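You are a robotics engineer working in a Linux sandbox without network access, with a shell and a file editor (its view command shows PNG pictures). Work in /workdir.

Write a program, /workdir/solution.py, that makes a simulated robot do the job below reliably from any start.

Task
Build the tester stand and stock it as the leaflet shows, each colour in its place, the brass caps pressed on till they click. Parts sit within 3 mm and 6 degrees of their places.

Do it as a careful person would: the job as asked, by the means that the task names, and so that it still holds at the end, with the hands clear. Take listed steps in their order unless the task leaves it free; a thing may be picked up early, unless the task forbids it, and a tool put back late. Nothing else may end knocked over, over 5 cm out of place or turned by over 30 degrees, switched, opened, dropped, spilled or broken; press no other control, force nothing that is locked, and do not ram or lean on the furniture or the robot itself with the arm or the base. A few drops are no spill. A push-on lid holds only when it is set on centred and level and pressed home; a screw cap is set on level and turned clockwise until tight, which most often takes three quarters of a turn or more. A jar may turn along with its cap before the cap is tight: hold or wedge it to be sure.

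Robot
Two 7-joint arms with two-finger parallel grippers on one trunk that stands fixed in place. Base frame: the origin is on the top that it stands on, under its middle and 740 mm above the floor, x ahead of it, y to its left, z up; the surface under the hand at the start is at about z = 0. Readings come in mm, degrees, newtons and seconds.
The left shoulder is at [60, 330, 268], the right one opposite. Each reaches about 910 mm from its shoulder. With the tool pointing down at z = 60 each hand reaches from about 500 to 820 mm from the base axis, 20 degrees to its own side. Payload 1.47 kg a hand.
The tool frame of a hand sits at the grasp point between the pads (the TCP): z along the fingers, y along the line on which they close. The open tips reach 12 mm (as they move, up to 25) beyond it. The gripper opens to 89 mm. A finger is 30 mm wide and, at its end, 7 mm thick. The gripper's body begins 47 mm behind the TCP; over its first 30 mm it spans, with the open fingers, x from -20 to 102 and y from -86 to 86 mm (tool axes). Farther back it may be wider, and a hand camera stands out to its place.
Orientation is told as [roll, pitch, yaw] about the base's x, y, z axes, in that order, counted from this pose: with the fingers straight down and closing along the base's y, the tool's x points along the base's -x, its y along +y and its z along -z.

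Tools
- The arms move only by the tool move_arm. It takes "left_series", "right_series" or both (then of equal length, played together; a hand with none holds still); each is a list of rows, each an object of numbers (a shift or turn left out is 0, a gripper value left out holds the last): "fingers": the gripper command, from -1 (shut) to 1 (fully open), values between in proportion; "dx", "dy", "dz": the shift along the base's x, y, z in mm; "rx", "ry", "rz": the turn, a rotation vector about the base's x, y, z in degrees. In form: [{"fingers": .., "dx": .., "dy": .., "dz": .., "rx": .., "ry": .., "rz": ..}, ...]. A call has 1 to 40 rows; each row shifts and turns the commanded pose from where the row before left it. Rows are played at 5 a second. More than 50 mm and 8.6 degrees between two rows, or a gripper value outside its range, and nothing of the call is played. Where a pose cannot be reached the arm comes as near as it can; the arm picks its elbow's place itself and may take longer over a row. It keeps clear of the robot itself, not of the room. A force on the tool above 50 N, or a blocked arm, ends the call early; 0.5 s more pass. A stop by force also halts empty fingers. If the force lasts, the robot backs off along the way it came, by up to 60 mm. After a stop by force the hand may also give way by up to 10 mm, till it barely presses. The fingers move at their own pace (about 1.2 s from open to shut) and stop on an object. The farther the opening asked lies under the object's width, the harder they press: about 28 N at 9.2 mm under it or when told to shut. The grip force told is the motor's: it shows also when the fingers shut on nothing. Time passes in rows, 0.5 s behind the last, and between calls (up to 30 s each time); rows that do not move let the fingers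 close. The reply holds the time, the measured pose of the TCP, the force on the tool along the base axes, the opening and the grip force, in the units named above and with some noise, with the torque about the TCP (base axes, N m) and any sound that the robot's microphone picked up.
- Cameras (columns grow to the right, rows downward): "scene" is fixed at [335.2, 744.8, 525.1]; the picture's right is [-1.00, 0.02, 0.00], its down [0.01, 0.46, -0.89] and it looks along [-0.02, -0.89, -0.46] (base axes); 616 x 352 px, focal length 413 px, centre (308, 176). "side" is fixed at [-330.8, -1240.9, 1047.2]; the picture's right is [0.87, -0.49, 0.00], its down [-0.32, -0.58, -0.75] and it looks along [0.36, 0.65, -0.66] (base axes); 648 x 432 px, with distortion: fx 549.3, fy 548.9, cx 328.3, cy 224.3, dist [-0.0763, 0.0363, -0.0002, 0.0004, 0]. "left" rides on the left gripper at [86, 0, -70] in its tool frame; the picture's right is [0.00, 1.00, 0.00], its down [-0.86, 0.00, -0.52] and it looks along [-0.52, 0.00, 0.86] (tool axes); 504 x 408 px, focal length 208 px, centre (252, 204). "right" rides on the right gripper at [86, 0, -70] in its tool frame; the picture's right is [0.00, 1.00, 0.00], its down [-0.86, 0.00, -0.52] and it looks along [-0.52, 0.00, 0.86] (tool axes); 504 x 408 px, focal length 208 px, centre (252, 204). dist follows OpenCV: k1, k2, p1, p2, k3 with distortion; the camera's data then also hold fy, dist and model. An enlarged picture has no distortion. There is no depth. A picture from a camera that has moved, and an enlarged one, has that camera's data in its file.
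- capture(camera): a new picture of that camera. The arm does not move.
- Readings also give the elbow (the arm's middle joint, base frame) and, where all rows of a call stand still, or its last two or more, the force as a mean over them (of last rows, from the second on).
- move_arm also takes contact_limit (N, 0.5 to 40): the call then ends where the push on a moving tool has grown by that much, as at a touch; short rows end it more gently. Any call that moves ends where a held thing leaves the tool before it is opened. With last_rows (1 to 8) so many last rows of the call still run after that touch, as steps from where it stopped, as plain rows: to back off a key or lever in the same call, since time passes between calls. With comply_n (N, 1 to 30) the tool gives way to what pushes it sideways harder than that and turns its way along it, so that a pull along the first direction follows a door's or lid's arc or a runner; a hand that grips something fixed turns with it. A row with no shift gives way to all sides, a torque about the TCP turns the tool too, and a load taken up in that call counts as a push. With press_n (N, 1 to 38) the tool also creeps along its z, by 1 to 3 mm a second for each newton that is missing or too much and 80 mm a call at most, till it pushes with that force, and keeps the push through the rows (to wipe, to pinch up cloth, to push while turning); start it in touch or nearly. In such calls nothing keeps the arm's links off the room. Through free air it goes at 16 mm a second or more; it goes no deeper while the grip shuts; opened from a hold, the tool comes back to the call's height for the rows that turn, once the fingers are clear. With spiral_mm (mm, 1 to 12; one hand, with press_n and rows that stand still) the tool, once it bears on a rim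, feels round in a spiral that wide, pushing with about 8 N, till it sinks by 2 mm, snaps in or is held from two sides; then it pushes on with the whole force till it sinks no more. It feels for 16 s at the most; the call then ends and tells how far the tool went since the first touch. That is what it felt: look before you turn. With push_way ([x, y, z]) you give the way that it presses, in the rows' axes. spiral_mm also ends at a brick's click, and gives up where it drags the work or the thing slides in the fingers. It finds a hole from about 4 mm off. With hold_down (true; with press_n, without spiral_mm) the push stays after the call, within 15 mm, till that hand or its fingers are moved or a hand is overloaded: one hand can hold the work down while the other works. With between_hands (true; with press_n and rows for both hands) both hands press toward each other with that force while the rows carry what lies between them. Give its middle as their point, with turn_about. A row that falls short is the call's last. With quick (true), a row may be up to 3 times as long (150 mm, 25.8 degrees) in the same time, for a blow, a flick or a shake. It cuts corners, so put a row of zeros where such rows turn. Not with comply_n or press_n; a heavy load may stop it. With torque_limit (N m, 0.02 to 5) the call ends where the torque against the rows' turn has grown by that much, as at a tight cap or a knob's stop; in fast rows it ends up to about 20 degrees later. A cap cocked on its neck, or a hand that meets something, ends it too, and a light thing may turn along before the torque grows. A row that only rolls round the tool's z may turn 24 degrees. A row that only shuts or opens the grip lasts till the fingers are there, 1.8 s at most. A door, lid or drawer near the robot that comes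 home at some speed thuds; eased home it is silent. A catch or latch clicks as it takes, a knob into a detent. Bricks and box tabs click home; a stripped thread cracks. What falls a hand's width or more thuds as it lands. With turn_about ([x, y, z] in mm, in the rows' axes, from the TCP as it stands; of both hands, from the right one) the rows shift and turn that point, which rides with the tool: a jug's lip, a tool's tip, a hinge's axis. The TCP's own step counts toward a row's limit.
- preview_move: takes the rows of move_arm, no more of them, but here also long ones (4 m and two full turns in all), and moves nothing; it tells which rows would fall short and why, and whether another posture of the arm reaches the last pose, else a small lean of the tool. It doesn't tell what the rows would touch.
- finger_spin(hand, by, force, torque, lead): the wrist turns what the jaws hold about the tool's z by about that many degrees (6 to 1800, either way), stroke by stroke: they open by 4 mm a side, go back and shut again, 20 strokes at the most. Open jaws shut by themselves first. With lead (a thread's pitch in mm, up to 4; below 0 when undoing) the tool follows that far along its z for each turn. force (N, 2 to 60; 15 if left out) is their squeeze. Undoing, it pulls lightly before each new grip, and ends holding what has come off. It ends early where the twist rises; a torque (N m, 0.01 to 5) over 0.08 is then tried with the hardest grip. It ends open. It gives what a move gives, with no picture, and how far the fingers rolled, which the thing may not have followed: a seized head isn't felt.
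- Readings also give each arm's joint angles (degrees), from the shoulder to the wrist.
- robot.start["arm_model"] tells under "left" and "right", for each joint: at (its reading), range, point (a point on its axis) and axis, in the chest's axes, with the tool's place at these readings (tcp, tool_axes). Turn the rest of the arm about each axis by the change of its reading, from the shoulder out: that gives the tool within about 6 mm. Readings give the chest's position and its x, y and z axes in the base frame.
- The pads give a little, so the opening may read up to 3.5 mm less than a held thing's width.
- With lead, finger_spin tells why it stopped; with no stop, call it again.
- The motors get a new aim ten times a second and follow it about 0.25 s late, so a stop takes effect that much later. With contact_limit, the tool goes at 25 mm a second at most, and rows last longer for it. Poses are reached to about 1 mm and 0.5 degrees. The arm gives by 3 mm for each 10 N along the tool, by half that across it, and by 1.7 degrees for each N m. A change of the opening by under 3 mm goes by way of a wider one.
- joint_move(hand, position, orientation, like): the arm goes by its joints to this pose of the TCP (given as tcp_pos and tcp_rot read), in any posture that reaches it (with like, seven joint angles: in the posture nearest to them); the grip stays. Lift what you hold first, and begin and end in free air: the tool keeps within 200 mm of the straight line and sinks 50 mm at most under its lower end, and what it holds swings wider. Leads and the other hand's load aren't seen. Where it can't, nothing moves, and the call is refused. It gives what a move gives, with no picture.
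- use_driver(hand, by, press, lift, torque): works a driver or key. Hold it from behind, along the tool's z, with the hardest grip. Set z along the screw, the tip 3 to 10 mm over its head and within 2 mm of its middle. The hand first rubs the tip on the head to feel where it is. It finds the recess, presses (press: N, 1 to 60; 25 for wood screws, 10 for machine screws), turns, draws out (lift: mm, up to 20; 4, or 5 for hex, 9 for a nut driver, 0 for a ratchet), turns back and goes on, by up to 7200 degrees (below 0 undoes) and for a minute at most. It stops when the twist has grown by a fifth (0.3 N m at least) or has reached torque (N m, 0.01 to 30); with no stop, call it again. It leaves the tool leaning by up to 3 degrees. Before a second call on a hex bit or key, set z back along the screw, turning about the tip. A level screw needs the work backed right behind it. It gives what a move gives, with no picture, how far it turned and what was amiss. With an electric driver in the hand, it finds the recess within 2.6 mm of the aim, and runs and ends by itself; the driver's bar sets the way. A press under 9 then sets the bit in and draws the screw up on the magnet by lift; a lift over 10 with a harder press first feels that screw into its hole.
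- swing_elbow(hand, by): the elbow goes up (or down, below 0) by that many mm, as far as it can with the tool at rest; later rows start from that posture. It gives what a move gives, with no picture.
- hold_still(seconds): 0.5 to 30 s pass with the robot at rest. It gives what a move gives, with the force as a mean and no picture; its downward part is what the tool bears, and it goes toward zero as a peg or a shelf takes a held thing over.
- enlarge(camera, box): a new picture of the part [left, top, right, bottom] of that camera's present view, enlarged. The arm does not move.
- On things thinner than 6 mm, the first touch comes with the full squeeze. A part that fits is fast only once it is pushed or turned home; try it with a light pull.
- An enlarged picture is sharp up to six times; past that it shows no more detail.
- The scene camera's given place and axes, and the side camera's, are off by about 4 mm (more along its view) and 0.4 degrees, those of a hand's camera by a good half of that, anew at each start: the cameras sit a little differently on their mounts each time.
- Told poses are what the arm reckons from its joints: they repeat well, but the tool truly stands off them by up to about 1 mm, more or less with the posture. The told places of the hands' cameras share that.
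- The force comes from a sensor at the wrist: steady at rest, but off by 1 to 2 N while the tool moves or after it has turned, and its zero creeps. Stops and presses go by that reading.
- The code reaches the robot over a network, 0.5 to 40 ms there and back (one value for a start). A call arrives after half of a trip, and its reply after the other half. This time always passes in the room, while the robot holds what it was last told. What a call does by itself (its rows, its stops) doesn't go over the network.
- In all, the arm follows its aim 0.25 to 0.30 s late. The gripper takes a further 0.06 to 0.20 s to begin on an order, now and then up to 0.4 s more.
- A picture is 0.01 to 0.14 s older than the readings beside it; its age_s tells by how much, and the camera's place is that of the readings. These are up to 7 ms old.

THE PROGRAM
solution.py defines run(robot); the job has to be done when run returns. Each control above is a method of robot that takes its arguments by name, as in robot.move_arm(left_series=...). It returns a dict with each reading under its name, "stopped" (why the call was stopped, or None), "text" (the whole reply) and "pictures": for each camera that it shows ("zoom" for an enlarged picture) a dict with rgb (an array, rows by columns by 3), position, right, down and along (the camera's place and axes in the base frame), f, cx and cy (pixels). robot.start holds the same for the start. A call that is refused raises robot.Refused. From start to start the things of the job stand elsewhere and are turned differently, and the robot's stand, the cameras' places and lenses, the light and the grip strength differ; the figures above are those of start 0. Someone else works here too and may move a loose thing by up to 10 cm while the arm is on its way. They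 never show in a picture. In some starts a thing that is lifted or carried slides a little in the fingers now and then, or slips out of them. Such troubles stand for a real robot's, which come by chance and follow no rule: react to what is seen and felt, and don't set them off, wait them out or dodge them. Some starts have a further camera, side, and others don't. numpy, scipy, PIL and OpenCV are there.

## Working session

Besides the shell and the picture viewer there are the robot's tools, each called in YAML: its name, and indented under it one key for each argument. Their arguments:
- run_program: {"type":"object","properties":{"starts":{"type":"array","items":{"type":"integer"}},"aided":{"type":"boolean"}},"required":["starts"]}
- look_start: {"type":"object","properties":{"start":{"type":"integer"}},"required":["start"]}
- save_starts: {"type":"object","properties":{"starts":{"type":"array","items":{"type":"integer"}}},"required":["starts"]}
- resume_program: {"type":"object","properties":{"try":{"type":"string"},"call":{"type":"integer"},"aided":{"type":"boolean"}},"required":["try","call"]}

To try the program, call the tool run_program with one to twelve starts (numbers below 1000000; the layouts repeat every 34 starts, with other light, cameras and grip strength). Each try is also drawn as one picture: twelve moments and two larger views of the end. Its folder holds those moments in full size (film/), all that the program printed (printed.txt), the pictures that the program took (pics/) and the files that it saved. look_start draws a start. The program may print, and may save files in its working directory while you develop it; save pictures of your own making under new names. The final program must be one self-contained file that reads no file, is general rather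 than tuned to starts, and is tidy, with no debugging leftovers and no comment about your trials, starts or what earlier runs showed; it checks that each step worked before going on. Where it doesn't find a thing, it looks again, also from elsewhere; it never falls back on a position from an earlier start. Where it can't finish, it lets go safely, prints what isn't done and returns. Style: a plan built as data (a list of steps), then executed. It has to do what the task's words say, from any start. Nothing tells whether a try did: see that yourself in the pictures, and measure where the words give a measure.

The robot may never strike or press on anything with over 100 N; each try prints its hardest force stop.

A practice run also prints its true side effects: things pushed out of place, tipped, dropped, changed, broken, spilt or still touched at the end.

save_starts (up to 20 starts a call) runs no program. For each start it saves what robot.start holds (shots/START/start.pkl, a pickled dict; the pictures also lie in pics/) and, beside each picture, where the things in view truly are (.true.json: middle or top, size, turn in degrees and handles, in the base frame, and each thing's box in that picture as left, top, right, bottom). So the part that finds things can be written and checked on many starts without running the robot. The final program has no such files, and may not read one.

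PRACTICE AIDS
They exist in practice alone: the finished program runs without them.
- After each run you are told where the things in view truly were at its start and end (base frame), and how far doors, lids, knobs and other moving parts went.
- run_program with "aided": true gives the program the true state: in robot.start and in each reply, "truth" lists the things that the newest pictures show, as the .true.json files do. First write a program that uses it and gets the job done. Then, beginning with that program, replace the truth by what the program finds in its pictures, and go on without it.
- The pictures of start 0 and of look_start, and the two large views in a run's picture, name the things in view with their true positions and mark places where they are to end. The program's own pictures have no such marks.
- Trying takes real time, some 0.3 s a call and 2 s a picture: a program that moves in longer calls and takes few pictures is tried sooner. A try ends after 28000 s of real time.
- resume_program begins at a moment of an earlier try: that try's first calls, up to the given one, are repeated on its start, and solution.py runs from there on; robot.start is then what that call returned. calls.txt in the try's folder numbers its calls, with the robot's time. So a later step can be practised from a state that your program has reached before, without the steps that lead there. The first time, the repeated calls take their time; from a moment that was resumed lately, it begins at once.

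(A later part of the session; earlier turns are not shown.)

```bash
cd /workdir && cat src/d_vision.py src/e_motion.py
```

```text
# ---------------------------------------------------------------- seeing

# For each tint: its hue, how far that may be off, and the saturation from which it counts.
TINTS = {"purple": (269, 27, 0.2), "pink": (344, 17, 0.22), "green": (124, 42, 0.18),
         "yellow": (44, 10, 0.55), "brass": (43, 10, 0.62), "wood": (33, 13, 0.3), "brown": (22, 16, 0.3)}
OPPONENT = np.array([[0.33, 0.34, 0.33], [0.8, -0.8, 0], [0.35, 0.35, -0.7]], np.float32)
DEPTH_CELL = 3


def colour_cast(pictures):
    """The colour that grey things have in these pictures."""
    pixels = np.vstack([p[::4, ::4].reshape(-1, 3) for p in pictures]).astype(np.float32) + 1
    pixels = pixels[(pixels.min(1) > 0.72 * pixels.max(1)) & (pixels.min(1) > 45) & (pixels.max(1) < 245)]
    return np.median(pixels / pixels.mean(1, keepdims=True), 0) if len(pixels) > 100 else np.ones(3, np.float32)


class View:
    """A picture from an arm's camera, with the parts of the robot that are in its way."""

    def __init__(self, picture, arm, blinds):
        self.arm, self.told, self.blinds = arm, arm.tool @ MOUNT, blinds
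        self.load = arm.load.solids() if arm.load else []
        self.f, self.centre = picture["f"], np.array([picture["cx"], picture["cy"]]) - 0.5
        self.rgb = np.asarray(picture["rgb"])
        self.size = np.array(self.rgb.shape[1::-1])
        self.maps = {}

    def camera(self):
        return self.told @ self.arm.mount

    def pixels(self, points):
        """Where points given in the camera's frame appear."""
        return self.centre + self.f * points[..., :2] / np.maximum(points[..., 2:], 1.0)

    def rays(self, pixels):
        return np.concatenate([(pixels - self.centre) / self.f, np.ones(pixels.shape[:-1] + (1,))], -1)

    def smooth(self):
        if "smooth" not in self.maps:
            self.maps["smooth"] = cv2.GaussianBlur(self.rgb.astype(np.float32), (0, 0), 0.7) @ OPPONENT.T
        return self.maps["smooth"]

    def grain(self, blur):
        """For each pixel, the doubled direction of the edges near it; near 1 long on a clear edge."""
        if blur not in self.maps:
            image = cv2.GaussianBlur(self.smooth(), (0, 0), 0.45 * blur)
            dx, dy = (cv2.Sobel(image, -1, *order) * (np.hypot(0.9, 0.45 * blur) / 3.2)
                      for order in ((1, 0), (0, 1)))
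            xx, yy, xy = ((a * b).sum(-1) for a, b in ((dx, dx), (dy, dy), (dx, dy)))
            power = xx + yy + (0.16 * image[..., 0] + 4) ** 2
            self.maps[blur] = cv2.GaussianBlur(np.dstack([(xx - yy) / power, 2 * xy / power]), (0, 0), 0.5 * blur)
        return self.maps[blur]

    def tint(self, name):
        """How well each pixel matches a tint, from 0 to 1."""
        if "hsv" not in self.maps:
            balanced = cv2.GaussianBlur(self.rgb.astype(np.float32), (0, 0), 0.8) / self.arm.cast
            self.maps["hsv"] = cv2.split(cv2.cvtColor(balanced.astype(np.float32), cv2.COLOR_RGB2HSV))
        if name not in self.maps:
            hue, saturation, value = self.maps["hsv"]
            light = value / np.percentile(value[::8, ::8], 70)
            if name == "dark":
                self.maps[name] = ramp(light, 0.6, 0.35)
            else:
                middle, width, least = TINTS[name]
                off = np.abs((hue - middle + 180) % 360 - 180)
                self.maps[name] = (ramp(off, 1.4 * width, 0.7 * width) * ramp(value, 14, 28)
                                   * ramp(saturation, least - 0.1, least + 0.08)
                                   * (ramp(light, 0.9, 0.7) if name == "brown" else 1))
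        return self.maps[name]

    def depths(self, solids):
        """How far the camera sees in each cell of its picture before one of the solids."""
        cells = np.ceil(self.size / DEPTH_CELL).astype(int)
        rays = self.rays(np.dstack(np.meshgrid(*map(np.arange, cells))) * DEPTH_CELL + 1.0)
        depth = np.full(cells[::-1], 1e4, np.float32)
        for solid in placed(inverse(self.camera()), solids):
            corners = apply(solid.pose, solid.half * lattice(*[(-1, 1)] * 3))
            if corners[:, 2].max() > 10:
                spots = self.pixels(corners) / DEPTH_CELL
                (u0, v0), (u1, v1) = np.clip([spots.min(0) - 1, spots.max(0) + 2], 0, cells).astype(int)
                if u1 > u0 and v1 > v0:
                    depth[v0:v1, u0:u1] = np.minimum(depth[v0:v1, u0:u1], entry(np.zeros(3), rays[v0:v1, u0:u1], solid))
        return depth


class Sight:
    """A view of one thing among the solids that may hide it."""

    def __init__(self, view, solids=()):
        if "blinds" not in view.maps:
            view.maps["blinds"] = cv2.erode(view.depths(view.blinds), np.ones((3, 3), np.uint8))
        self.view, self.depth = view, np.minimum(view.maps["blinds"], view.depths(solids))

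    def scale(self, T):
        """The size of a pixel at this pose."""
        return np.linalg.norm(T[:3, 3] - self.view.told[:3, 3]) / self.view.f

    def spots(self, points):
        """The pixels of points in the camera's frame, and which of them are in plain view."""
        pixels = self.view.pixels(points)
        inside = np.clip(pixels, 2, self.view.size - 3)
        u, v = np.moveaxis((inside + 0.5).astype(int), -1, 0)
        seen = ((pixels[..., 0] == inside[..., 0]) & (pixels[..., 1] == inside[..., 1]) & (points[..., 2] > 20)
                & (points[..., 2] < self.depth[v // DEPTH_CELL, u // DEPTH_CELL] + 3))
        return (v, u), seen

    def edge_votes(self, kind, poses, coarse):
        """For each pose, the summed likeness of its outline to the picture, and the count."""
        local = inverse(self.view.camera()) @ poses
        eyes = -np.einsum("nji,nj->ni", local[:, :3, :3], local[:, :3, 3])
        skip = max(1, len(kind.edges) // (70 if len(poses) > 1500 else 160))
        points, ways, facing = kind.outline(eyes, skip)
        points, ways = apply(local, points), ways @ np.swapaxes(local[:, :3, :3], 1, 2)
        at, seen = self.spots(points)
        seen &= facing
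        du, dv = (ways[..., k] * points[..., 2] - ways[..., 2] * points[..., k] for k in (0, 1))
        distance = np.median(np.linalg.norm(local[:, :3, 3], axis=1))
        grain = self.view.grain(2 ** int(np.clip(np.round(np.log2(coarse * self.view.f / distance)), 0, 4)))[at]
        likeness = (grain[..., 0] * (dv ** 2 - du ** 2) - grain[..., 1] * 2 * du * dv) / (du ** 2 + dv ** 2 + 1e-6)
        return np.array([(likeness * seen).sum(1), seen.sum(1)]) * skip

    def paint_votes(self, samples, tint, poses):
        local = inverse(self.view.camera()) @ poses
        points, normals = apply(local, samples[:, 0]), samples[:, 1] @ np.swapaxes(local[:, :3, :3], 1, 2)
        at, seen = self.spots(points)
        weight = seen * ramp(-(normals * unit(points)).sum(-1), 0.1, 0.5)
        return np.array([(self.view.tint(tint)[at] * weight).sum(1), weight.sum(1)])

    def matches(self, kind, T, reach):
        """For each visible edge sample: its place, the way across it, and the nearest edges."""
        camera = self.view.camera()
        local = inverse(camera) @ T
        eye = inverse(local)[:3, 3]
        points, ways, facing = (a[0] for a in kind.outline(eye[None]))
        rays = points - eye
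        length = np.linalg.norm(rays, axis=1)
        for solid in kind.solids:
            facing = facing & (entry(eye, rays, solid, 0.5) > 1 - 3 / length)
        points, ways = apply(local, points), ways @ local[:3, :3].T
        across = np.cross(unit(points), ways)
        slant = np.linalg.norm(across, axis=1)
        keep = facing & self.spots(points)[1] & (slant > 0.15)
        points, ways, across = points[keep], ways[keep] / slant[keep, None], unit(across[keep])
        if not len(points):
            return None
        pixel = np.median(points[:, 2]) / self.view.f
        step = max(0.7 * pixel, reach / 30)
        offsets = span(reach + 3 * step, step)
        image = self.view.smooth()
        profile = 0
        for along in span(max(1.5 * pixel, 0.8), max(0.75 * pixel, 0.4)):
            line = (points + along * ways)[:, None] + offsets[:, None] * across[:, None]
            profile = profile + cv2.remap(image, self.view.pixels(line).astype(np.float32), None,
                                          cv2.INTER_LINEAR, borderMode=cv2.BORDER_REPLICATE) / 5
        rise = np.linalg.norm(profile[:, 2:] - profile[:, :-2], axis=-1)
        before, here, after = rise[:, :-2], rise[:, 1:-1], rise[:, 2:]
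        contrast = here / (0.045 * profile[:, 2:-2, 0] + 2.5)
        strength = np.where((here > before) & (here >= after), contrast ** 2 / (contrast ** 2 + 1), 0)
        places = offsets[2:-2] + step * np.clip((after - before) / (2 * (2 * here - before - after) + 1e-6), -0.5, 0.5)
        best = np.argsort(-strength / (1 + (places / reach) ** 2), axis=1)[:, :4]
        places, strength = (np.take_along_axis(a, best, 1) for a in (places, strength))
        return Matches(apply(camera, points), across @ camera[:3, :3].T, places, strength,
                       slant[keep], np.full(len(points), pixel))


Matches = namedtuple("Matches", "points across places strength slant pixel")
Fit = namedtuple("Fit", "pose edges paint count")


def paint_share(thing, poses, sights):
    """How well the colours at each pose are those of the thing."""
    shares = []
    for tint, samples in thing.kind.paint.items():
        total, count = sum(s.paint_votes(samples, thing.colour if tint == "own" else tint, poses) for s in sights)
        shares.append(total / (count + 1))
    return np.prod(shares, 0) ** (1 / len(shares))


def likeness(thing, poses, sights, coarse):
    out = []
    for part in np.array_split(poses, len(poses) // 4000 + 1):
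        total, count = sum(s.edge_votes(thing.kind, part, coarse) for s in sights)
        out.append(total / (count + 0.15 * len(thing.kind.edges)) + 0.4 * paint_share(thing, part, sights))
    return np.concatenate(out)


def moved(poses, frames, twists):
    """Each pose moved by a twist along the axes of its frame."""
    return twisted(frames, twists) @ np.linalg.inv(frames) @ poses


def central(kind, poses, axes=None):
    """Frames at the middle of the part, with the given axes or those of the table."""
    frames = np.tile(pose(axes=axes), (len(poses), 1, 1))
    frames[:, :3, 3] = apply(poses, kind.middle[None])[:, 0]
    return frames


def distinct(kind, poses, scores, apart, most):
    """The best poses, leaving out those that nearly repeat a better one."""
    order = np.argsort(-scores)[:60 * most]
    reach = np.abs(kind.corners - kind.middle).max(0)
    axes = poses[order, :3, :3]
    first = axes[:, :, 0] * (not kind.round)
    marks = np.hstack([apply(poses[order], kind.middle[None])[:, 0], axes[:, :, 2] * reach[2] * 0.7,
                       first * reach[0] * 0.7 if len(kind.turns) == 1 else first * first[:, :1] * reach[0] * 0.5])
    kept, free = [], np.ones(len(order), bool)
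    while free.any() and len(kept) < most:
        k = np.argmax(free)
        kept.append(order[k])
        free &= np.linalg.norm(marks - marks[k], axis=1) > apart
    return poses[kept]


def narrow(thing, poses, sights, coarse, sigma, axes, random, most=24):
    """Anneals a cloud of poses toward those that look most like the thing."""
    kind = thing.kind
    while True:
        best = distinct(kind, poses, likeness(thing, poses, sights, coarse), 1.5 * coarse, most)
        if coarse < 1.3:
            return best
        spread = np.minimum(sigma, np.repeat([0.7 * coarse, np.degrees(0.9 * coarse / kind.radius)], 3))
        poses = np.repeat(best, 40, 0)
        twists = random.normal(size=(len(poses), 6)) * spread
        twists[::40] = 0
        poses = moved(poses, central(kind, poses, axes), twists)
        coarse, most = coarse / 1.6, max(8, int(most / 1.4))


def levers(frame, found):
    """How far each matched sample moves across its edge with each twist of the frame."""
    across = found.across @ frame[:3, :3]
    return np.hstack([across, np.radians(np.cross(apply(inverse(frame), found.points), across))])


def twist_between(frame, start, end):
    change = inverse(frame) @ end @ inverse(start) @ frame
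    return np.r_[change[:3, 3], rotvec(change)]


MOUNT_SIGMA = np.array([2.5, 2.5, 2.5, 0.3, 0.3, 0.3])

# A thing's pose starts at `pose` and is held near `expected` by `sigma`, along the axes of `frame`.
Prior = namedtuple("Prior", "thing pose sights expected frame sigma")


def refine(priors, arms=()):
    """Pulls the outlines of things onto the edges seen; also solves for these arms' camera mounts."""
    stiffness = np.concatenate([p.sigma for p in priors] + [MOUNT_SIGMA] * len(arms)) ** -2.0
    poses = [p.pose for p in priors]
    for blur in (1.6, 1.0, 0.6, 0.4)[int(priors[0].sigma[:3].max() < 1.5):]:
        found = [(p, s.view, s.matches(p.thing.kind, T, 3 * blur * max(1, s.scale(T))))
                 for p, T in zip(priors, poses) for s in p.sights]
        found = [item for item in found if item[2]]
        if not found:
            return [Fit(T, 0.0, 0.0, 0) for T in poses]
        slopes = np.vstack([np.hstack([levers(p.frame, f) * (p is owner) for p in priors]
                                      + [levers(view.camera(), f) * -int(arm is view.arm) for arm in arms])
                            for owner, view, f in found])
        places, strength, slant, pixel = (np.concatenate([getattr(f, name) for *_, f in found])
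                                          for name in ("places", "strength", "slant", "pixel"))
        width = blur * np.maximum(1, 1.3 * pixel)[:, None]
        trust = 0.25 * slant / np.maximum(0.3, 0.6 * pixel) ** 2
        offset = np.concatenate([twist_between(p.frame, p.expected, T) for p, T in zip(priors, poses)]
                                + [twist_between(np.eye(4), np.eye(4), arm.mount) for arm in arms])
        step = np.zeros(len(stiffness))
        for _ in range(5):
            pull = strength * np.exp(-0.5 * ((places - (slopes @ step)[:, None]) / width) ** 2)
            weight = pull / (pull.sum(1, keepdims=True) + 0.25) * trust[:, None]
            step = np.linalg.solve((slopes.T * weight.sum(1)) @ slopes + np.diag(stiffness),
                                   slopes.T @ (weight * places).sum(1) - stiffness * offset)
        twists = step.reshape(-1, 6)
        poses = [moved(T, p.frame, twist)[0] for p, T, twist in zip(priors, poses, twists)]
        for arm, twist in zip(arms, twists[len(priors):]):
            arm.mount = twisted(arm.mount, twist)[0]
    near = (strength * np.exp(-0.5 * ((places - (slopes @ step)[:, None]) / (1.3 * width)) ** 2)).max(1)
    shares = [slant * np.concatenate([np.full(len(f.points), p is owner) for owner, _, f in found]) for p in priors]
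    return [Fit(T, near @ share / (share.sum() + 5), paint_share(p.thing, T[None], p.sights)[0], share.sum())
            for p, T, share in zip(priors, poses, shares)]


def lowest(kind, poses):
    return apply(poses, kind.corners)[..., 2].min(-1)


def guesses(thing, sights, rest, floors, count, random):
    """Poses that lay a level edge of the thing on an edge that is seen beside its colour."""
    kind, spots = thing.kind, []
    for sight in sights:
        view, camera = sight.view, sight.view.camera()
        tint = np.max([view.tint(thing.colour if name == "own" else name) for name in kind.paint
                       if name != "dark"], 0)
        grain = view.grain(1)
        v, u = np.nonzero((cv2.dilate(cv2.blur(tint, (2, 2)), np.ones((5, 5))) > 0.55)
                          & (np.hypot(grain[..., 0], grain[..., 1]) > 0.3))
        normal = np.arctan2(grain[v, u, 1], grain[v, u, 0]) / 2
        pixels = np.c_[u, v]
        rays = [view.rays(p) @ camera[:3, :3].T for p in (pixels, pixels + np.c_[-np.sin(normal), np.cos(normal)])]
        depth = sight.depth[v // DEPTH_CELL, u // DEPTH_CELL]
        found = np.hstack([np.tile(camera[:3, 3], (len(u), 1)), rays[0], np.cross(*rays), depth[:, None]])
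        spots.append(found[(rays[0][:, 2] < -0.2) & (camera[2, 3] + depth * rays[0][:, 2] < max(floors) + 8)])
    spots = np.vstack(spots)
    if not len(spots):
        return np.zeros((0, 4, 4))
    tries = 4 * count
    poses = np.tile(rest, (tries, 1, 1))
    if kind.grips:
        lean = random.normal(size=(tries, 3)) * [1, 1, 0] * min(30, 600 / kind.radius if not kind.round else 30)
        poses = twisted(np.eye(4), np.c_[0 * lean, lean * (random.random((tries, 1)) < 0.3)]) @ poses
    poses[:, 2, 3] = random.choice(floors, tries) - lowest(kind, poses)
    edges = np.array([*kind.edges, *(((r, 0, z), UP, UP, UP) for r, z, _, _ in kind.flanks)])
    edge = edges[random.integers(len(edges), size=tries)] @ np.swapaxes(poses[:, :3, :3], 1, 2)
    level = np.flatnonzero((np.abs(edge[:, 1, 2]) < 0.25) & (edge[:, 2:, 2].max(1) > -0.1))[:count]
    poses, edge = poses[level], edge[level]
    eye, ray, normal = np.swapaxes(spots[random.integers(len(spots), size=len(poses)), :9].reshape(-1, 3, 3), 0, 1)
    target = eye + ray * ((edge[:, 0, 2] + poses[:, 2, 3] - eye[:, 2]) / ray[:, 2])[:, None]
    yaw = heading(normal.T) + random.choice((-90, 90), len(poses)) - heading(edge[:, 1].T)
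    spin = twisted(np.eye(4), np.outer(yaw, [0, 0, 0, 0, 0, 1]))
    poses = spin @ poses
    poses[:, :2, 3] = (target - (spin[:, :3, :3] @ edge[:, 0, :, None])[..., 0])[:, :2]
    return poses


# ---------------------------------------------------------------- moving

CRUISE = 120.0
UNSEEN_TOP = 245.0
UNSEEN = block((500, 1800, UNSEEN_TOP), (550, 0, UNSEEN_TOP / 2))


def fences(right, left):
    """Solids that keep the elbows out of the room beside the table's ends, which is not seen."""
    return [block((600, 600, 2000), (-130, y, 0)) for y in (min(right, -520) - 300, max(left, 520) + 300)]


class Setback(Exception):
    """A step did not work out and has to be planned afresh."""


class Arm:
    """One arm: its readings, its commanded pose, its camera's error and what it holds."""

    def __init__(self, hand):
        self.hand = hand
        self.mount, self.cast = np.eye(4), np.ones(3)
        self.aim = self.load = self.hold = None

    def read(self, reply):
        def value(name):
            return np.array(reply[f"{self.hand}_{name}"], float)

        attitude = Rotation.from_euler("xyz", value("tcp_rot"), degrees=True).as_matrix()
        self.tool = pose(value("tcp_pos"), attitude) @ DOWN
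        self.joints, self.force = value("joint angles"), value("force")
        self.width, self.squeeze = float(value("width")), float(value("grasp_force"))
        if self.aim is None or max(gap(self.aim, self.tool)) > 2.5:
            self.aim = self.tool
        if self.load:
            self.load.pose = self.tool @ self.hold

    def body(self):
        """Balls that fill the hand and its load, in the tool frame."""
        balls = hand_balls(self.width)
        return np.vstack([balls, carried(self.hold, self.load.kind.balls)]) if self.load else balls

    def limbs(self):
        return np.vstack(link_balls(self.hand, link_poses(self.hand, self.joints)))

    def balls(self):
        return np.vstack([self.limbs(), carried(self.tool, self.body())])


class Mover:
    """Moves the two arms among the things that are known to stand on the table."""

    def __init__(self, robot):
        self.robot = robot
        self.arms = {hand: Arm(hand) for hand in HANDS}
        self.things, self.keep_out = [], []
        self.random = np.random.default_rng(0)
        self.read(robot.start)

    def read(self, reply):
        for arm in self.arms.values():
            arm.read(reply)
        return reply

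    def other(self, arm):
        return self.arms[HANDS[arm.hand == HANDS[0]]]

    def solids(self, *but):
        held = [arm.load for arm in self.arms.values()]
        return [solid for thing in self.things if thing.pose is not None
                and thing not in but and thing not in held for solid in thing.solids()]

    def arm_room(self, arm, joints, body, solids, others=None):
        """Room to spare for the links in each posture, also to the robot itself."""
        links = link_poses(arm.hand, joints)
        limbs, tool = link_balls(arm.hand, links), carried(links[-1], body)
        moving = np.concatenate(limbs[1:], -2)
        far_end = np.concatenate([moving, tool], -2)
        others = self.other(arm).balls() if others is None else others
        return np.min([room(moving, solids + self.keep_out + [TABLE, WALL]) - 20, room(moving, MAST) - 25,
                       self_room(limbs, tool) - 32, ball_room(far_end, others) - 35], 0)

    def leeway(self, arm, joints, floor):
        """Room to spare in each posture for an arm on its way."""
        body, solids = arm.body(), self.solids()
        tool = carried(link_poses(arm.hand, joints)[-1], body)
        return np.min([self.arm_room(arm, joints, body, solids),
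                       room(tool, solids + self.keep_out + MAST + [WALL]) - 30,
                       (tool[..., 2] - tool[..., 3]).min(-1) - floor], 0)

    def open_way(self, arm, a, b, spare, floor):
        """Whether the joints can go straight from a to b; `spare` is the leeway at both ends."""
        count = int(np.clip(np.abs((b - a) * [1, 1, 1, 0.8, 0.5, 0.5, 0.3]).sum() / 3, 3, 60))
        joints = np.linspace(a, b, count + 1)
        path = link_poses(arm.hand, joints)[-1][:, :3, 3]
        bulge = np.linalg.norm(path - np.linspace(path[0], path[-1], count + 1), axis=1).max()
        if bulge > 150 or path[:, 2].min() < min(path[0, 2], path[-1, 2]) - 35:
            return False
        from_ends = np.abs(joints[:, None] - [a, b]).max(-1)
        needed = np.minimum(np.min(spare + from_ends / 4, 1), 0) - 2
        return all((self.leeway(arm, joints[part], floor) >= needed[part]).all()
                   for part in (slice(2, None, 4), np.arange(count + 1) % 4 != 2))

    def nearest_posture(self, arm, tool, like):
        joints = postures(arm.hand, tool, 2.0)
        return joints[np.argmin(((joints - like) ** 2).sum(1))] if len(joints) else None

    def stopovers(self, arm, goal, count):
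        """Postures that a way round things may lead through."""
        out = [PARKED]
        for end in (arm.joints, goal):
            tool = link_poses(arm.hand, end)[-1]
            out += [self.nearest_posture(arm, shift(z=lift) @ tool, end) for lift in (50, 110, 190, 280)]
        out = [joints for joints in out if joints is not None]
        pairs = np.array(out + [arm.joints, goal])[self.random.integers(len(out) + 2, size=(2, count))]
        share = self.random.random((count, 1))
        scatter = self.random.normal(size=(count, 7)) * self.random.uniform(0, 40, (count, 1))
        mixed = pairs[0] * share + pairs[1] * (1 - share) + scatter
        return np.vstack([out, mixed[joint_slack(mixed) > 4]])

    def route(self, arm, goal, floor):
        """The postures along a short free way to the goal."""
        nodes = np.array([arm.joints, goal])
        spare = self.leeway(arm, nodes, floor)
        tested = {}
        for count in (0, 40, 150, 400):
            if count:
                extra = self.stopovers(arm, goal, count)
                leeway = self.leeway(arm, extra, floor)
                nodes, spare = np.vstack([nodes, extra[leeway > 0]]), np.r_[spare, leeway[leeway > 0]]
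            change = np.abs(nodes[:, None] - nodes)
            cost = 45 + change.max(-1) + change[..., :6].sum(-1) / 2
            cost[change[..., :6].max(-1) > 110] = np.inf
            for _ in range(count + 2):
                for pair, free in tested.items():
                    if not free:
                        cost[pair] = cost[pair[::-1]] = np.inf
                before = dijkstra(cost, indices=0, return_predecessors=True)[1]
                if before[1] < 0:
                    break
                chain = [1]
                while chain[0]:
                    chain.insert(0, before[chain[0]])
                for a, b in zip(chain, chain[1:]):
                    if (a, b) not in tested:
                        tested[a, b] = self.open_way(arm, nodes[a], nodes[b], spare[[a, b]], floor)
                    if not tested[a, b]:
                        break
                else:
                    return nodes[chain[1:]]
        raise Setback(f"no free way for the {arm.hand} arm")

    def swing(self, arm, joints, splits=2):
        tool = link_poses(arm.hand, joints)[-1]
        attitude = Rotation.from_matrix((tool @ DOWN)[:3, :3]).as_euler("xyz", degrees=True)
        try:
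            reply = self.robot.joint_move(hand=arm.hand, position=tool[:3, 3].tolist(),
                                          orientation=attitude.tolist(), like=joints.tolist())
        except self.robot.Refused:
            if not splits:
                raise Setback(f"the {arm.hand} arm refused a move") from None
            self.swing(arm, (arm.joints + joints) / 2, splits - 1)
            return self.swing(arm, joints, splits - 1)
        arm.aim = tool
        if self.read(reply)["stopped"]:
            raise Setback(f"the {arm.hand} arm was stopped: {reply['stopped']}")

    def travel(self, arm, goal, floor=CRUISE):
        """Takes the arm to a posture, with hand and load above the loose things."""
        if np.abs(arm.joints - goal).max() > 1:
            for joints in self.route(arm, goal, floor):
                self.swing(arm, joints)

    def park(self, arm, floor=CRUISE):
        if np.abs(arm.joints - PARKED).max() > 12:
            self.travel(arm, PARKED, floor)

    def play(self, arm, steps, width=None, **options):
        """Plays steps (shift, rotation vector); the jaws set out for `width` with the first."""
        rows = [dict(zip(("dx", "dy", "dz", "rx", "ry", "rz"), map(float, step))) for step in steps]
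        if width is not None:
            rows[0]["fingers"] = float(np.clip(2 * width / OPEN - 1, -1, 1))
        for step in steps:
            arm.aim = pose(arm.aim[:3, 3] + step[:3], (turn(*step[3:]) @ arm.aim)[:3, :3])
        reply = self.read(self.robot.move_arm(**{f"{arm.hand}_series": rows}, **options))
        if reply["stopped"] or "press_n" in options:
            arm.aim = arm.tool
        return reply

    def glide(self, arm, tool, stride=30.0, **options):
        """Takes the tool straight to a pose; tells whether it got there without a stop."""
        change = np.r_[tool[:3, 3] - arm.aim[:3, 3], rotvec(tool @ inverse(arm.aim))]
        count = max(np.linalg.norm(change[:3]) / stride, np.linalg.norm(change[3:]) / 6, 1)
        count = min(int(np.ceil(count)), 40)
        return not self.play(arm, [change / count] * count, **options)["stopped"]

    def climb(self, arm, strides, **options):
        """Moves the tool up, or down, by each of the strides."""
        return self.play(arm, np.outer(strides, [0, 0, 1, 0, 0, 0]), **options)

    def jaws(self, arm, width):
        self.play(arm, np.zeros((1, 6)), width)

    def hover_height(self, arm, tool):
        """How far above this pose the hand and its load are clear of everything."""
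        lifts = np.arange(0, 300, 10.0)
        balls = carried(np.array([shift(z=lift) @ tool for lift in lifts]), arm.body())
        clear = (room(balls, self.solids()) > 33) & ((balls[..., 2] - balls[..., 3]).min(1) > CRUISE + 3)
        return lifts[np.argmax(clear) if clear.any() else -1]

    def hover(self, arm, tool, like):
        """Takes the arm to a place above a pose of the tool, in a posture near `like`."""
        joints = self.nearest_posture(arm, shift(z=self.hover_height(arm, tool)) @ tool, like)
        if joints is None:
            raise Setback(f"out of the {arm.hand} arm's reach")
        self.travel(arm, joints)

    def rise(self, arm):
        """Lifts the hand straight up till it is free to travel, gently at first."""
        height = self.hover_height(arm, arm.tool)
        if height:
            strides = np.diff(np.minimum(np.cumsum([0, 4, 8, 12, 16] + [25] * 12), height))
            self.climb(arm, strides[strides > 0])
```

```bash
cd /workdir && cat src/f_finding.py src/g_grasping.py src/h_building.py src/z_main.py
```

```text
# ---------------------------------------------------------------- finding

# How far a pose is expected to be off (shift, then turn), for each way that a thing is kept.
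FLAT = np.array([6, 6, 1, 0.2, 0.2, 4.0])
LOOSE = np.array([6, 6, 3, 4, 4, 6.0])
STANDING = np.array([6, 6, 0.5, 0.15, 0.15, 6])
SEATED = np.array([0.7, 0.7, 0.5, 0.2, 0.2, 2])
GRIPPED = np.array([0.5, 0.7, 0.5, 0.3, 0.25, 0.6])
SLIPPED = np.array([4, 0.7, 5, 0.7, 6, 1.5])
FLOORS = (0, 0, 9, 9, 26)


def merit(fit):
    return fit.edges * ramp(fit.paint, -0.1, 0.3) + 0.4 * fit.paint


def convincing(fit):
    return fit is not None and fit.edges > 0.27 and fit.paint > 0.15 and merit(fit) > 0.45


def likelier(plain, odd):
    """The plain one of two fits, unless the odd one is clearly better."""
    return odd if merit(odd) > merit(plain) + 0.05 else plain


def stood(kind, T):
    """The pose in which the thing would stand upright on the floor nearest to its foot."""
    floor = min(FLOORS, key=lambda z: abs(z - T[2, 3]))
    return pose([*apply(T, kind.middle)[:2], floor]) @ turn(z=heading(T[:3, 0])) @ pose(-kind.middle * [1, 1, 0])


def station(x, y, z, yaw):
    """The tool's pose when its camera looks straight down from this point."""
    return shift(x, y, z) @ turn(z=yaw) @ turn(y=CAMERA_TILT) @ DOWN @ shift(*-MOUNT[:3, 3])


class Finder(Mover):
    """Keeps the poses of the things up to date with the hand cameras."""

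    def look(self, arm, points=None, box=None):
        """A picture from the arm's camera, enlarged to a box or round some points."""
        if points is not None:
            box = self.box_round(arm, points)
        reply = self.robot.enlarge(camera=arm.hand, box=box) if box else self.robot.capture(camera=arm.hand)
        balls = np.vstack([arm.limbs(), self.other(arm).balls()])
        blinds = placed(arm.tool, hand_solids(arm.width)) + MAST + [block([1.8 * r] * 3, at) for *at, r in balls]
        return View(reply["pictures"]["zoom" if box else arm.hand], arm, blinds)

    def box_round(self, arm, points):
        wide = View(self.robot.start["pictures"][arm.hand], arm, [])
        pixels = np.clip(wide.pixels(apply(inverse(wide.camera()), points)), 0, wide.size)
        low, high = pixels.min(0) - 12, pixels.max(0) + 12
        size = wide.size * np.clip(((high - low) / wide.size).max(), 0.2, 1)
        corner = np.clip((low + high - size) / 2, 0, wide.size - size)
        return np.r_[corner, corner + size].round().astype(int).tolist()

    def sights(self, thing, views):
        solids = self.solids(thing)
        return [Sight(view, solids + ([] if thing is view.arm.load else view.load)) for view in views]

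    def hovering(self, thing, poses):
        """How far each pose is from resting on something: afloat, or sunk into it."""
        kind = thing.kind
        probes = np.vstack([np.c_[kind.corners, np.zeros(len(kind.corners))],
                            np.r_[kind.middle, 0.9 * kind.solids[0].half.min()]])
        return np.abs(room(carried(poses, probes), self.solids(thing) + [TABLE], 12.0))

    def candidates(self, thing, sights, rest):
        """Fits of the thing anywhere in sight, lying about as `rest` says."""
        kind = thing.kind
        large = kind.radius > 100
        poses = guesses(thing, sights, rest, FLOORS if kind.grips else FLOORS[:1], 12000 if large else 6000, self.random)
        poses = poses[self.hovering(thing, poses) < (9.5 if large else 4)] if len(poses) else poses
        sigma = np.array([50, 50, 2, 30, 30, 30.0]) if kind.grips else FLAT * [8, 8, 1, 1, 1, 8]
        for T in narrow(thing, poses, sights, 7 if large else 4, sigma, None, self.random)[:3] if len(poses) else ():
            fit, = refine([Prior(thing, T, sights, T, central(kind, T[None])[0], sigma)])
            yield fit._replace(edges=fit.edges - 0.02 * max(self.hovering(thing, fit.pose[None])[0] - 3, 0))

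    def search(self, thing, views):
        """The best fit of the thing anywhere in the views."""
        sights, fits = self.sights(thing, views), []
        for rest in (thing.kind.rests * 5)[:5]:
            fits += self.candidates(thing, sights, rest)
            if any(fit.edges > 0.45 and merit(fit) > 0.75 and angle(fit.pose[2, :3], rest[2, :3]) < 8 for fit in fits):
                break
        return max(fits, key=merit, default=None)

    def fit(self, thing, sights, expected, sigma, frame=None):
        """The best fit of the thing near the expected pose; `sigma` goes by the axes of `frame`."""
        frame = central(thing.kind, expected[None])[0] if frame is None else frame
        starts = [expected]
        if sigma[:3].max() > 1.5:
            cloud = moved(expected, frame, self.random.normal(size=(600, 6)) * sigma * 0.8)
            starts += [*narrow(thing, cloud, sights, 2.0, sigma, frame[:3, :3], self.random, 8)[:2]]
        fits = [refine([Prior(thing, T, sights, expected, frame, sigma)])[0] for T in starts]
        return max(fits, key=lambda f: merit(f) - 0.004 * np.sum((twist_between(frame, expected, f.pose) / sigma) ** 2))

    def settle(self, thing, T):
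        """Notes a thing's new pose; what it holds goes along."""
        for rider in self.things:
            if rider.holder is thing and rider.pose is not None:
                self.settle(rider, T @ inverse(thing.pose) @ rider.pose)
        thing.pose = T

    def track(self, thing, views):
        """Updates the pose of a thing that should be in the views; tells whether it is."""
        kind, T, sights = thing.kind, thing.pose, self.sights(thing, views)
        if not kind.grips:
            fit = self.fit(thing, sights, stood(kind, T), FLAT)
        else:
            fit = self.fit(thing, sights, T, LOOSE)
            if thing.holder:
                fit = likelier(self.fit(thing, sights, T, SEATED), fit)
            elif angle(T[:3, 2], UP) < 10:
                fit = likelier(self.fit(thing, sights, stood(kind, fit.pose), STANDING), fit)
        if convincing(fit):
            self.settle(thing, fit.pose)
        return convincing(fit)

    def track_load(self, arm, views):
        """Updates how the load sits in the fingers; tells whether it is seen there."""
        thing, sights = arm.load, self.sights(arm.load, views)
        pads = arm.tool @ shift(z=12)
        fit = likelier(*(self.fit(thing, sights, thing.pose, sigma, pads) for sigma in (GRIPPED, SLIPPED)))
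        if convincing(fit):
            thing.pose, arm.hold = fit.pose, inverse(arm.tool) @ fit.pose
        return convincing(fit)

    def go_and_look(self, arm, tool, floor=CRUISE, **where):
        """A view from this pose of the tool, or None if the arm cannot go there."""
        joints = postures(arm.hand, tool)
        joints = joints[self.leeway(arm, joints, floor) > 0] if len(joints) else joints
        if not len(joints):
            return None
        self.travel(arm, joints[np.argmin(strain(arm.hand, joints) + np.abs(joints - arm.joints).max(1) / 200)], floor)
        return self.look(arm, **where)

    def sweep(self, stations, floor):
        """Views of the table from each (distance to the side, way to look), by both arms."""
        views = []
        for arm in self.arms.values():
            self.park(self.other(arm), floor)
            width, height = self.robot.start["pictures"][arm.hand]["rgb"].shape[1::-1]
            box = [width // 6, 0, width - width // 6, height * 2 // 3]
            views += [self.go_and_look(arm, station(330, y * SIDE[arm.hand], 470, 90 * way * SIDE[arm.hand]), floor, box=box)
                      for y, way in stations]
        return [view for view in views if view]

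    def find(self, things, views):
        """Searches the views for those of the things that have no pose yet."""
        for thing in things:
            if thing.pose is None:
                fit = self.search(thing, views)
                if convincing(fit):
                    self.settle(thing, fit.pose)
                    self.track(thing, views)

    def calibrate(self, things, views):
        """Finds how the cameras sit on their mounts from several views of flat things."""
        things = [thing for thing in things if thing.pose is not None]
        for _ in range(2 if things else 0):
            level = [stood(thing.kind, thing.pose) for thing in things]
            priors = [Prior(t, T, self.sights(t, views), T, T, FLAT * [1, 1, 0.3, 0.3, 0.3, 1]) for t, T in zip(things, level)]
            for thing, fit in zip(things, refine(priors, list(self.arms.values()))):
                self.settle(thing, fit.pose)

    def find_racked(self, rack, views):
        """Looks for each part of the kit where the rack would hold it."""
        for kind, place, _ in RACK_PLACES:
            T = rack.pose @ place
            waiting = [thing for thing in self.things if thing.kind is kind and thing.pose is None]
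            if waiting:
                cloud = twisted(T, np.c_[lattice(span(2, 1), span(2, 1)), np.zeros((25, 4))])
                sights = self.sights(waiting[0], views)
                thing = max(waiting, key=lambda t: paint_share(t, cloud, sights).max())
                thing.pose = T
                if not convincing(self.fit(thing, sights, T, LOOSE / 3)):
                    thing.pose = None

    def read_leaflet(self, leaflet, views):
        """The colours of the four columns, from left to right, or None if they are not clear."""
        sights = self.sights(leaflet, views)
        votes = np.zeros((len(DISCS), len(COLOURS)))
        for k, disc in enumerate(DISCS):
            spots = [(disc + PAGE[:3, :3] @ (x, y, 0), PAGE[:3, 2]) for x, y in lattice(span(4, 2), span(4, 2))]
            for j, colour in enumerate(COLOURS):
                total, count = sum(s.paint_votes(np.array(spots), colour, leaflet.pose[None]) for s in sights)
                votes[k, j] = total[0] / (count[0] + 1)
        orders = sorted(itertools.permutations(range(len(COLOURS))), key=lambda o: -votes[range(len(o)), o].sum())
        lead = np.diff([votes[range(len(o)), o].sum() for o in orders[1::-1]])[0]
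        return [COLOURS[j] for j in orders[0]] if lead > 0.3 else None


# ---------------------------------------------------------------- choosing a grasp

TILTS = (0, 15, -15, 30, -30, 45, -45, 60, -60, 75, -75)
PAD = 15.5
PICK_GAP, RELEASE_GAP = 16.0, 7.0

# `hold` is the part's pose in the tool frame, `part` its pose on the table.
Grasp = namedtuple("Grasp", "cost width hold")
Reach = namedtuple("Reach", "cost part joints")
Choice = namedtuple("Choice", "cost arm grasp pick place")


def grasps(kind):
    """The ways to hold a part, best first; the hand may lean about its closing line."""
    out = []
    for grip, tilt in itertools.product(kind.grips, TILTS):
        sine, cosine = np.sin(np.radians(tilt)), np.cos(np.radians(tilt))
        ahead = (grip.reach - PAD * cosine) * np.clip(tilt / 45, -1, 1)
        tool = (turn(z=grip.across) @ shift(grip.x - ahead, 0, grip.tip + PAD * abs(sine))
                @ turn(y=tilt) @ DOWN @ shift(z=-tip_reach(grip.width)))
        out.append(Grasp(grip.cost + (tilt / 40) ** 2 + abs(tilt) / 100, grip.width, inverse(tool)))
    return sorted(out, key=lambda grasp: grasp.cost)


def alike(kind, T):
    """All poses in which the part looks as it does at T."""
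    if kind.round and angle(T[:3, 2], UP) > 3:
        level = unit(np.cross(UP, T[:3, 2]))
        T = pose(T[:3, 3], np.c_[np.cross(level, T[:3, 2]), level, T[:3, 2]])
    return [T @ turn(z=twist) for twist in kind.turns]


class Planner(Finder):
    """Finds a hand, a grasp and postures that take a thing from where it is to a goal."""

    def approaches(self, thing, grasp, poses, gap):
        """Those poses of the thing at which the open hand can come straight down on it."""
        poses = np.array(poses)
        tools = np.array([shift(z=lift) @ poses @ inverse(grasp.hold) for lift in (0, 8, 25, 50, 80, 120)])
        balls, solids = hand_balls(grasp.width + gap), self.solids(thing) + MAST + FEET + [TABLE]
        clear = room(carried(tools, balls), solids, 15.0)
        shut = room(carried(tools[0], finger_balls(grasp.width)), solids, 5.0)
        own = room(carried(np.linalg.inv(poses) @ tools, balls), thing.kind.solids, 5.0)
        free = (np.vstack([clear, shut, own]).min(0) > 1.2) & (tools[0, :, 2, 2] < -0.2)
        cost = 1.5 * ramp(clear[1:].min(0), 8, 1) + ramp(tools[0, :, 2, 2], -0.75, -0.25)
        return sorted(zip(cost[free], poses[free]), key=lambda option: option[0])

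    def reach(self, arm, thing, grasp, approaches, bound):
        """The approach that suits the arm best, if it costs less than the bound."""
        body = np.vstack([hand_balls(grasp.width + PICK_GAP), carried(grasp.hold, thing.kind.balls)])
        parked = link_poses(self.other(arm).hand, PARKED)
        others = np.vstack([*link_balls(self.other(arm).hand, parked), carried(parked[-1], hand_balls(OPEN))])
        solids, best = self.solids(thing), None
        options = []
        for cost, part in approaches:
            joints = postures(arm.hand, part @ inverse(grasp.hold), 5.0)
            if len(joints):
                costs = cost + strain(arm.hand, joints)
                order = np.argsort(costs)[:24]
                options.append((costs[order], part, joints[order]))
        for costs, part, joints in sorted(options, key=lambda option: option[0][0]):
            if costs[0] > bound:
                break
            spare = self.arm_room(arm, joints, body, solids, others)
            costs = np.where(spare > 0, costs + ramp(spare, 20, 0), np.inf)
            cost, low = costs.min(), joints[np.argmin(costs)]
            high = self.nearest_posture(arm, shift(z=110) @ part @ inverse(grasp.hold), low)
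            if (cost < bound and high is not None and np.abs(high - low).max() < 45
                    and self.arm_room(arm, high, body, solids, others) > 0):
                best, bound = Reach(cost, part, low), cost
        return best

    def choose(self, thing, goal, arms=None):
        """The best way to take the thing to the goal in one go, or None."""
        best, bound = None, 16.0
        for grasp in grasps(thing.kind):
            if grasp.cost + 1.2 > bound:
                break
            picks = self.approaches(thing, grasp, alike(thing.kind, thing.pose), PICK_GAP)
            places = picks and self.approaches(thing, grasp, alike(thing.kind, goal), RELEASE_GAP)
            for arm in (arms or self.arms.values()) if places else ():
                cost = grasp.cost + 0.4 * (np.abs(self.other(arm).joints - PARKED).max() > 12)
                pick = self.reach(arm, thing, grasp, picks, bound - cost - 0.3)
                place = pick and self.reach(arm, thing, grasp, places, bound - cost - pick.cost)
                if place:
                    bound = cost + pick.cost + place.cost
                    best = Choice(bound, arm, grasp, pick, place)
        return best


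# ---------------------------------------------------------------- building


class Step:
    """One part goes `depth` deep into its seat (a pose on the base), borne by earlier steps."""

    def __init__(self, kind, colour, seat, depth, bearers=(), click=False):
        self.kind, self.colour, self.seat, self.depth = kind, colour, seat, depth
        self.bearers, self.click = bearers, click
        self.thing, self.done = None, False

    def __str__(self):
        return f"{Thing(self.kind, self.colour)} at {self.seat[0, 3]:+.0f} mm"


def leaflet_steps(colours):
    """The leaflet's steps in their order, for these colours of the columns."""
    columns = list(zip(colours, COLUMNS))
    cheeks = [Step(CHEEK, None, shift(x, 26, 10) @ turn(z=90), 16) for x in (-132, 132)]
    shelf = Step(SHELF, None, shift(0, 26, 70), 20, cheeks)
    bottles = [Step(BOTTLE, colour, shift(x, 26, 75), 15, [shelf]) for colour, x in columns]
    jars = [Step(JAR, colour, shift(x, -32, 10), 16) for colour, x in columns]
    plates = [Step(PLATE, colour, shift(x, -72, 10), 16) for colour, x in columns]
    posts = [Step(POST, None, shift(x, 70, 4), 22) for x in (-110, 110)]
    sign = Step(SIGN, None, shift(0, 70, 160), 66, posts)
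    caps = [Step(CAP, None, shift(z=212) @ post.seat, 10, [post], click=True) for post in posts]
    return [*cheeks, shelf, *bottles, *jars, *plates, *posts, sign, *caps]


def misfit(kind, T, wanted):
    """How far the worst corner of the part is from where it is wanted."""
    return np.linalg.norm(apply(T, kind.corners) - apply(matched(kind, wanted, T), kind.corners), axis=1).max()


class Builder(Planner):
    """Carries out the steps."""

    def __init__(self, robot):
        super().__init__(robot)
        self.leaflet, self.base, self.rack, self.board = (Thing(kind) for kind in (LEAFLET, BASE, RACK, BOARD))
        self.parts = [Thing(step.kind, step.colour) for step in leaflet_steps(COLOURS)]
        self.things = [self.base, self.leaflet, self.rack, self.board, *self.parts]

    def survey(self):
        """Finds everything on the table, and reads the colours off the leaflet."""
        flat = [self.base, self.rack, self.board]
        self.keep_out = [UNSEEN] + fences(-520, 520)
        views = self.sweep([(520, 1), (270, 1), (400, -1), (130, -1)], UNSEEN_TOP + 30)
        for arm in self.arms.values():
            arm.cast = colour_cast([view.rgb for view in views if view.arm is arm])
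        for count in (1, 4):
            self.find(self.things[:count], views)
            self.calibrate(flat, views)
        self.find_racked(self.rack, views)
        self.find(self.parts, views)
        sides = [thing.middle()[1] for thing in self.things if thing.pose is not None]
        self.keep_out = fences(min(sides) - 120, max(sides) + 120)
        self.calibrate(flat, views + self.circle(flat))
        return self.read_leaflet(self.leaflet, views)

    def circle(self, things):
        """Close views from all round, by each arm, of the flat thing that suits it."""
        views = []
        for arm in reversed(self.arms.values()):
            self.park(self.other(arm))
            thing = min(things, key=lambda t: abs(np.linalg.norm(t.middle() - SHOULDER[arm.hand]) - 450) - 130 * (t is self.base))
            for yaw in (-135, -45, 45, 135):
                for height in (170, 230, 290):
                    view = self.go_and_look(arm, pose(thing.middle()) @ turn(z=yaw) @ shift(-40, 0, height) @ DOWN)
                    if view:
                        views.append(view)
                        break
        return views

    def seat(self, step):
        """Where the part has to end, given how the base and the bearers really stand."""
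        T = self.base.pose @ step.seat
        if len(step.bearers) == 1:
            bearer, = step.bearers
            drawn = self.base.pose @ bearer.seat
            return matched(bearer.kind, bearer.thing.pose, drawn) @ inverse(drawn) @ T
        if step.bearers:
            first, second = (apply(b.thing.pose, UP * b.kind.corners[:, 2].max()) for b in step.bearers)
            return pose([*(first + second)[:2] / 2, T[2, 3]]) @ turn(z=heading(second - first))
        return T

    def pick(self, thing, choice):
        arm, grasp = choice.arm, choice.grasp
        self.park(self.other(arm))
        self.hover(arm, choice.pick.part @ inverse(grasp.hold), choice.pick.joints)
        views = []
        for height in (22, 0):
            views.append(self.look(arm, apply(thing.pose, thing.kind.corners)))
            if not self.track(thing, views):
                raise Setback(f"the {thing} is not where it was")
            part = matched(thing.kind, thing.pose, choice.pick.part)
            if misfit(thing.kind, part, choice.pick.part) > 12:
                raise Setback(f"the {thing} has moved")
            tool = part @ inverse(grasp.hold)
            if not self.glide(arm, shift(z=height) @ tool, 30 if height else 3,
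                              width=grasp.width + PICK_GAP, contact_limit=8 if height else 5):
                raise Setback(f"something is in the way of the {thing}")
        self.jaws(arm, 0)
        if not -3.8 < arm.width - grasp.width < 2:
            raise Setback(f"the jaws missed the {thing}")
        offset = twist_between(arm.tool, arm.tool @ grasp.hold, part)
        arm.load, arm.hold, thing.holder = thing, twisted(np.eye(4), offset * [1, 0, 1, 0, 1, 0])[0] @ grasp.hold, None
        self.rise(arm)

    def measure(self, arm, step):
        """Sees how the load sits in the fingers and where its seat is; gives the tool's goal."""
        thing = arm.load
        near = np.vstack([apply(T, thing.kind.corners) for T in (thing.pose, self.seat(step))])
        views = [self.look(arm), self.look(arm, near)]
        if not self.track_load(arm, views):
            raise Setback(f"the {thing} is not seen in the fingers")
        if not self.track(self.base, views):
            raise Setback("the base is not where it was")
        for bearer in step.bearers:
            self.track(bearer.thing, views)
        return matched(thing.kind, self.seat(step), thing.pose) @ inverse(arm.hold)

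    def line_up(self, arm, step, height):
        """Brings the load to this height right above its seat."""
        for _ in range(3):
            tool = shift(z=height) @ self.measure(arm, step)
            if misfit(step.kind, shift(z=arm.tool[2, 3] - tool[2, 3]) @ tool @ arm.hold, arm.load.pose) < 1.0:
                return
            self.glide(arm, tool @ inverse(arm.tool) @ arm.aim, contact_limit=6)

    def insert(self, arm, step, reach):
        thing = arm.load
        self.hover(arm, reach.part @ inverse(arm.hold), reach.joints)
        tool = self.measure(arm, step)
        self.glide(arm, shift(z=step.depth + 5) @ tool, contact_limit=6)
        self.line_up(arm, step, step.depth + 4)
        above = thing.pose[2, 3] - self.seat(step)[2, 3]
        strides = [1.2] * 7 + [3.0] * int((above - 11) // 3)
        strides += [1.0] * int(above + 8 - sum(strides))
        self.climb(arm, -np.array(strides), contact_limit=5)
        print(step, "ends at", (inverse(self.base.pose) @ thing.pose)[:3, 3].round(1))
        if step.click:
            for force in (10, 20, 30, 38):
                reply = self.play(arm, np.zeros((5, 6)), press_n=force, push_way=[0, 0, -1])
                print(force, (inverse(self.base.pose) @ thing.pose)[:3, 3].round(1), reply["text"][-200:])

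    def release(self, arm):
        arm.load = None
        self.jaws(arm, arm.width + RELEASE_GAP + 1)
        self.rise(arm)

    def carry_out(self, step):
        goal = self.seat(step)
        options = [(self.choose(thing, goal), thing) for thing in self.parts
                   if (thing.kind, thing.colour) == (step.kind, step.colour) and thing.pose is not None and not thing.holder]
        options = [option for option in options if option[0]]
        if not options:
            raise Setback(f"no way to take the {step}")
        choice, step.thing = min(options, key=lambda option: option[0].cost)
        self.pick(step.thing, choice)
        self.insert(choice.arm, step, choice.place)
        self.release(choice.arm)
        views = [self.look(choice.arm), self.look(choice.arm, apply(step.thing.pose, step.kind.corners))]
        self.track(self.base, views)
        step.thing.holder = self.base
        step.thing.pose = matched(step.kind, self.seat(step), step.thing.pose)
        self.track(step.thing, views)
        print("   seen at", (inverse(self.base.pose) @ step.thing.pose)[:3, 3].round(1))


def run(robot):
    builder = Builder(robot)
    for step in leaflet_steps(builder.survey()):
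        try:
            builder.carry_out(step)
        except Setback as trouble:
            print(step, trouble)
            for arm in builder.arms.values():
                if arm.load:
                    return
                builder.jaws(arm, 60)
                builder.rise(arm)
            if step.kind in (CHEEK, SHELF, POST):
                return
```

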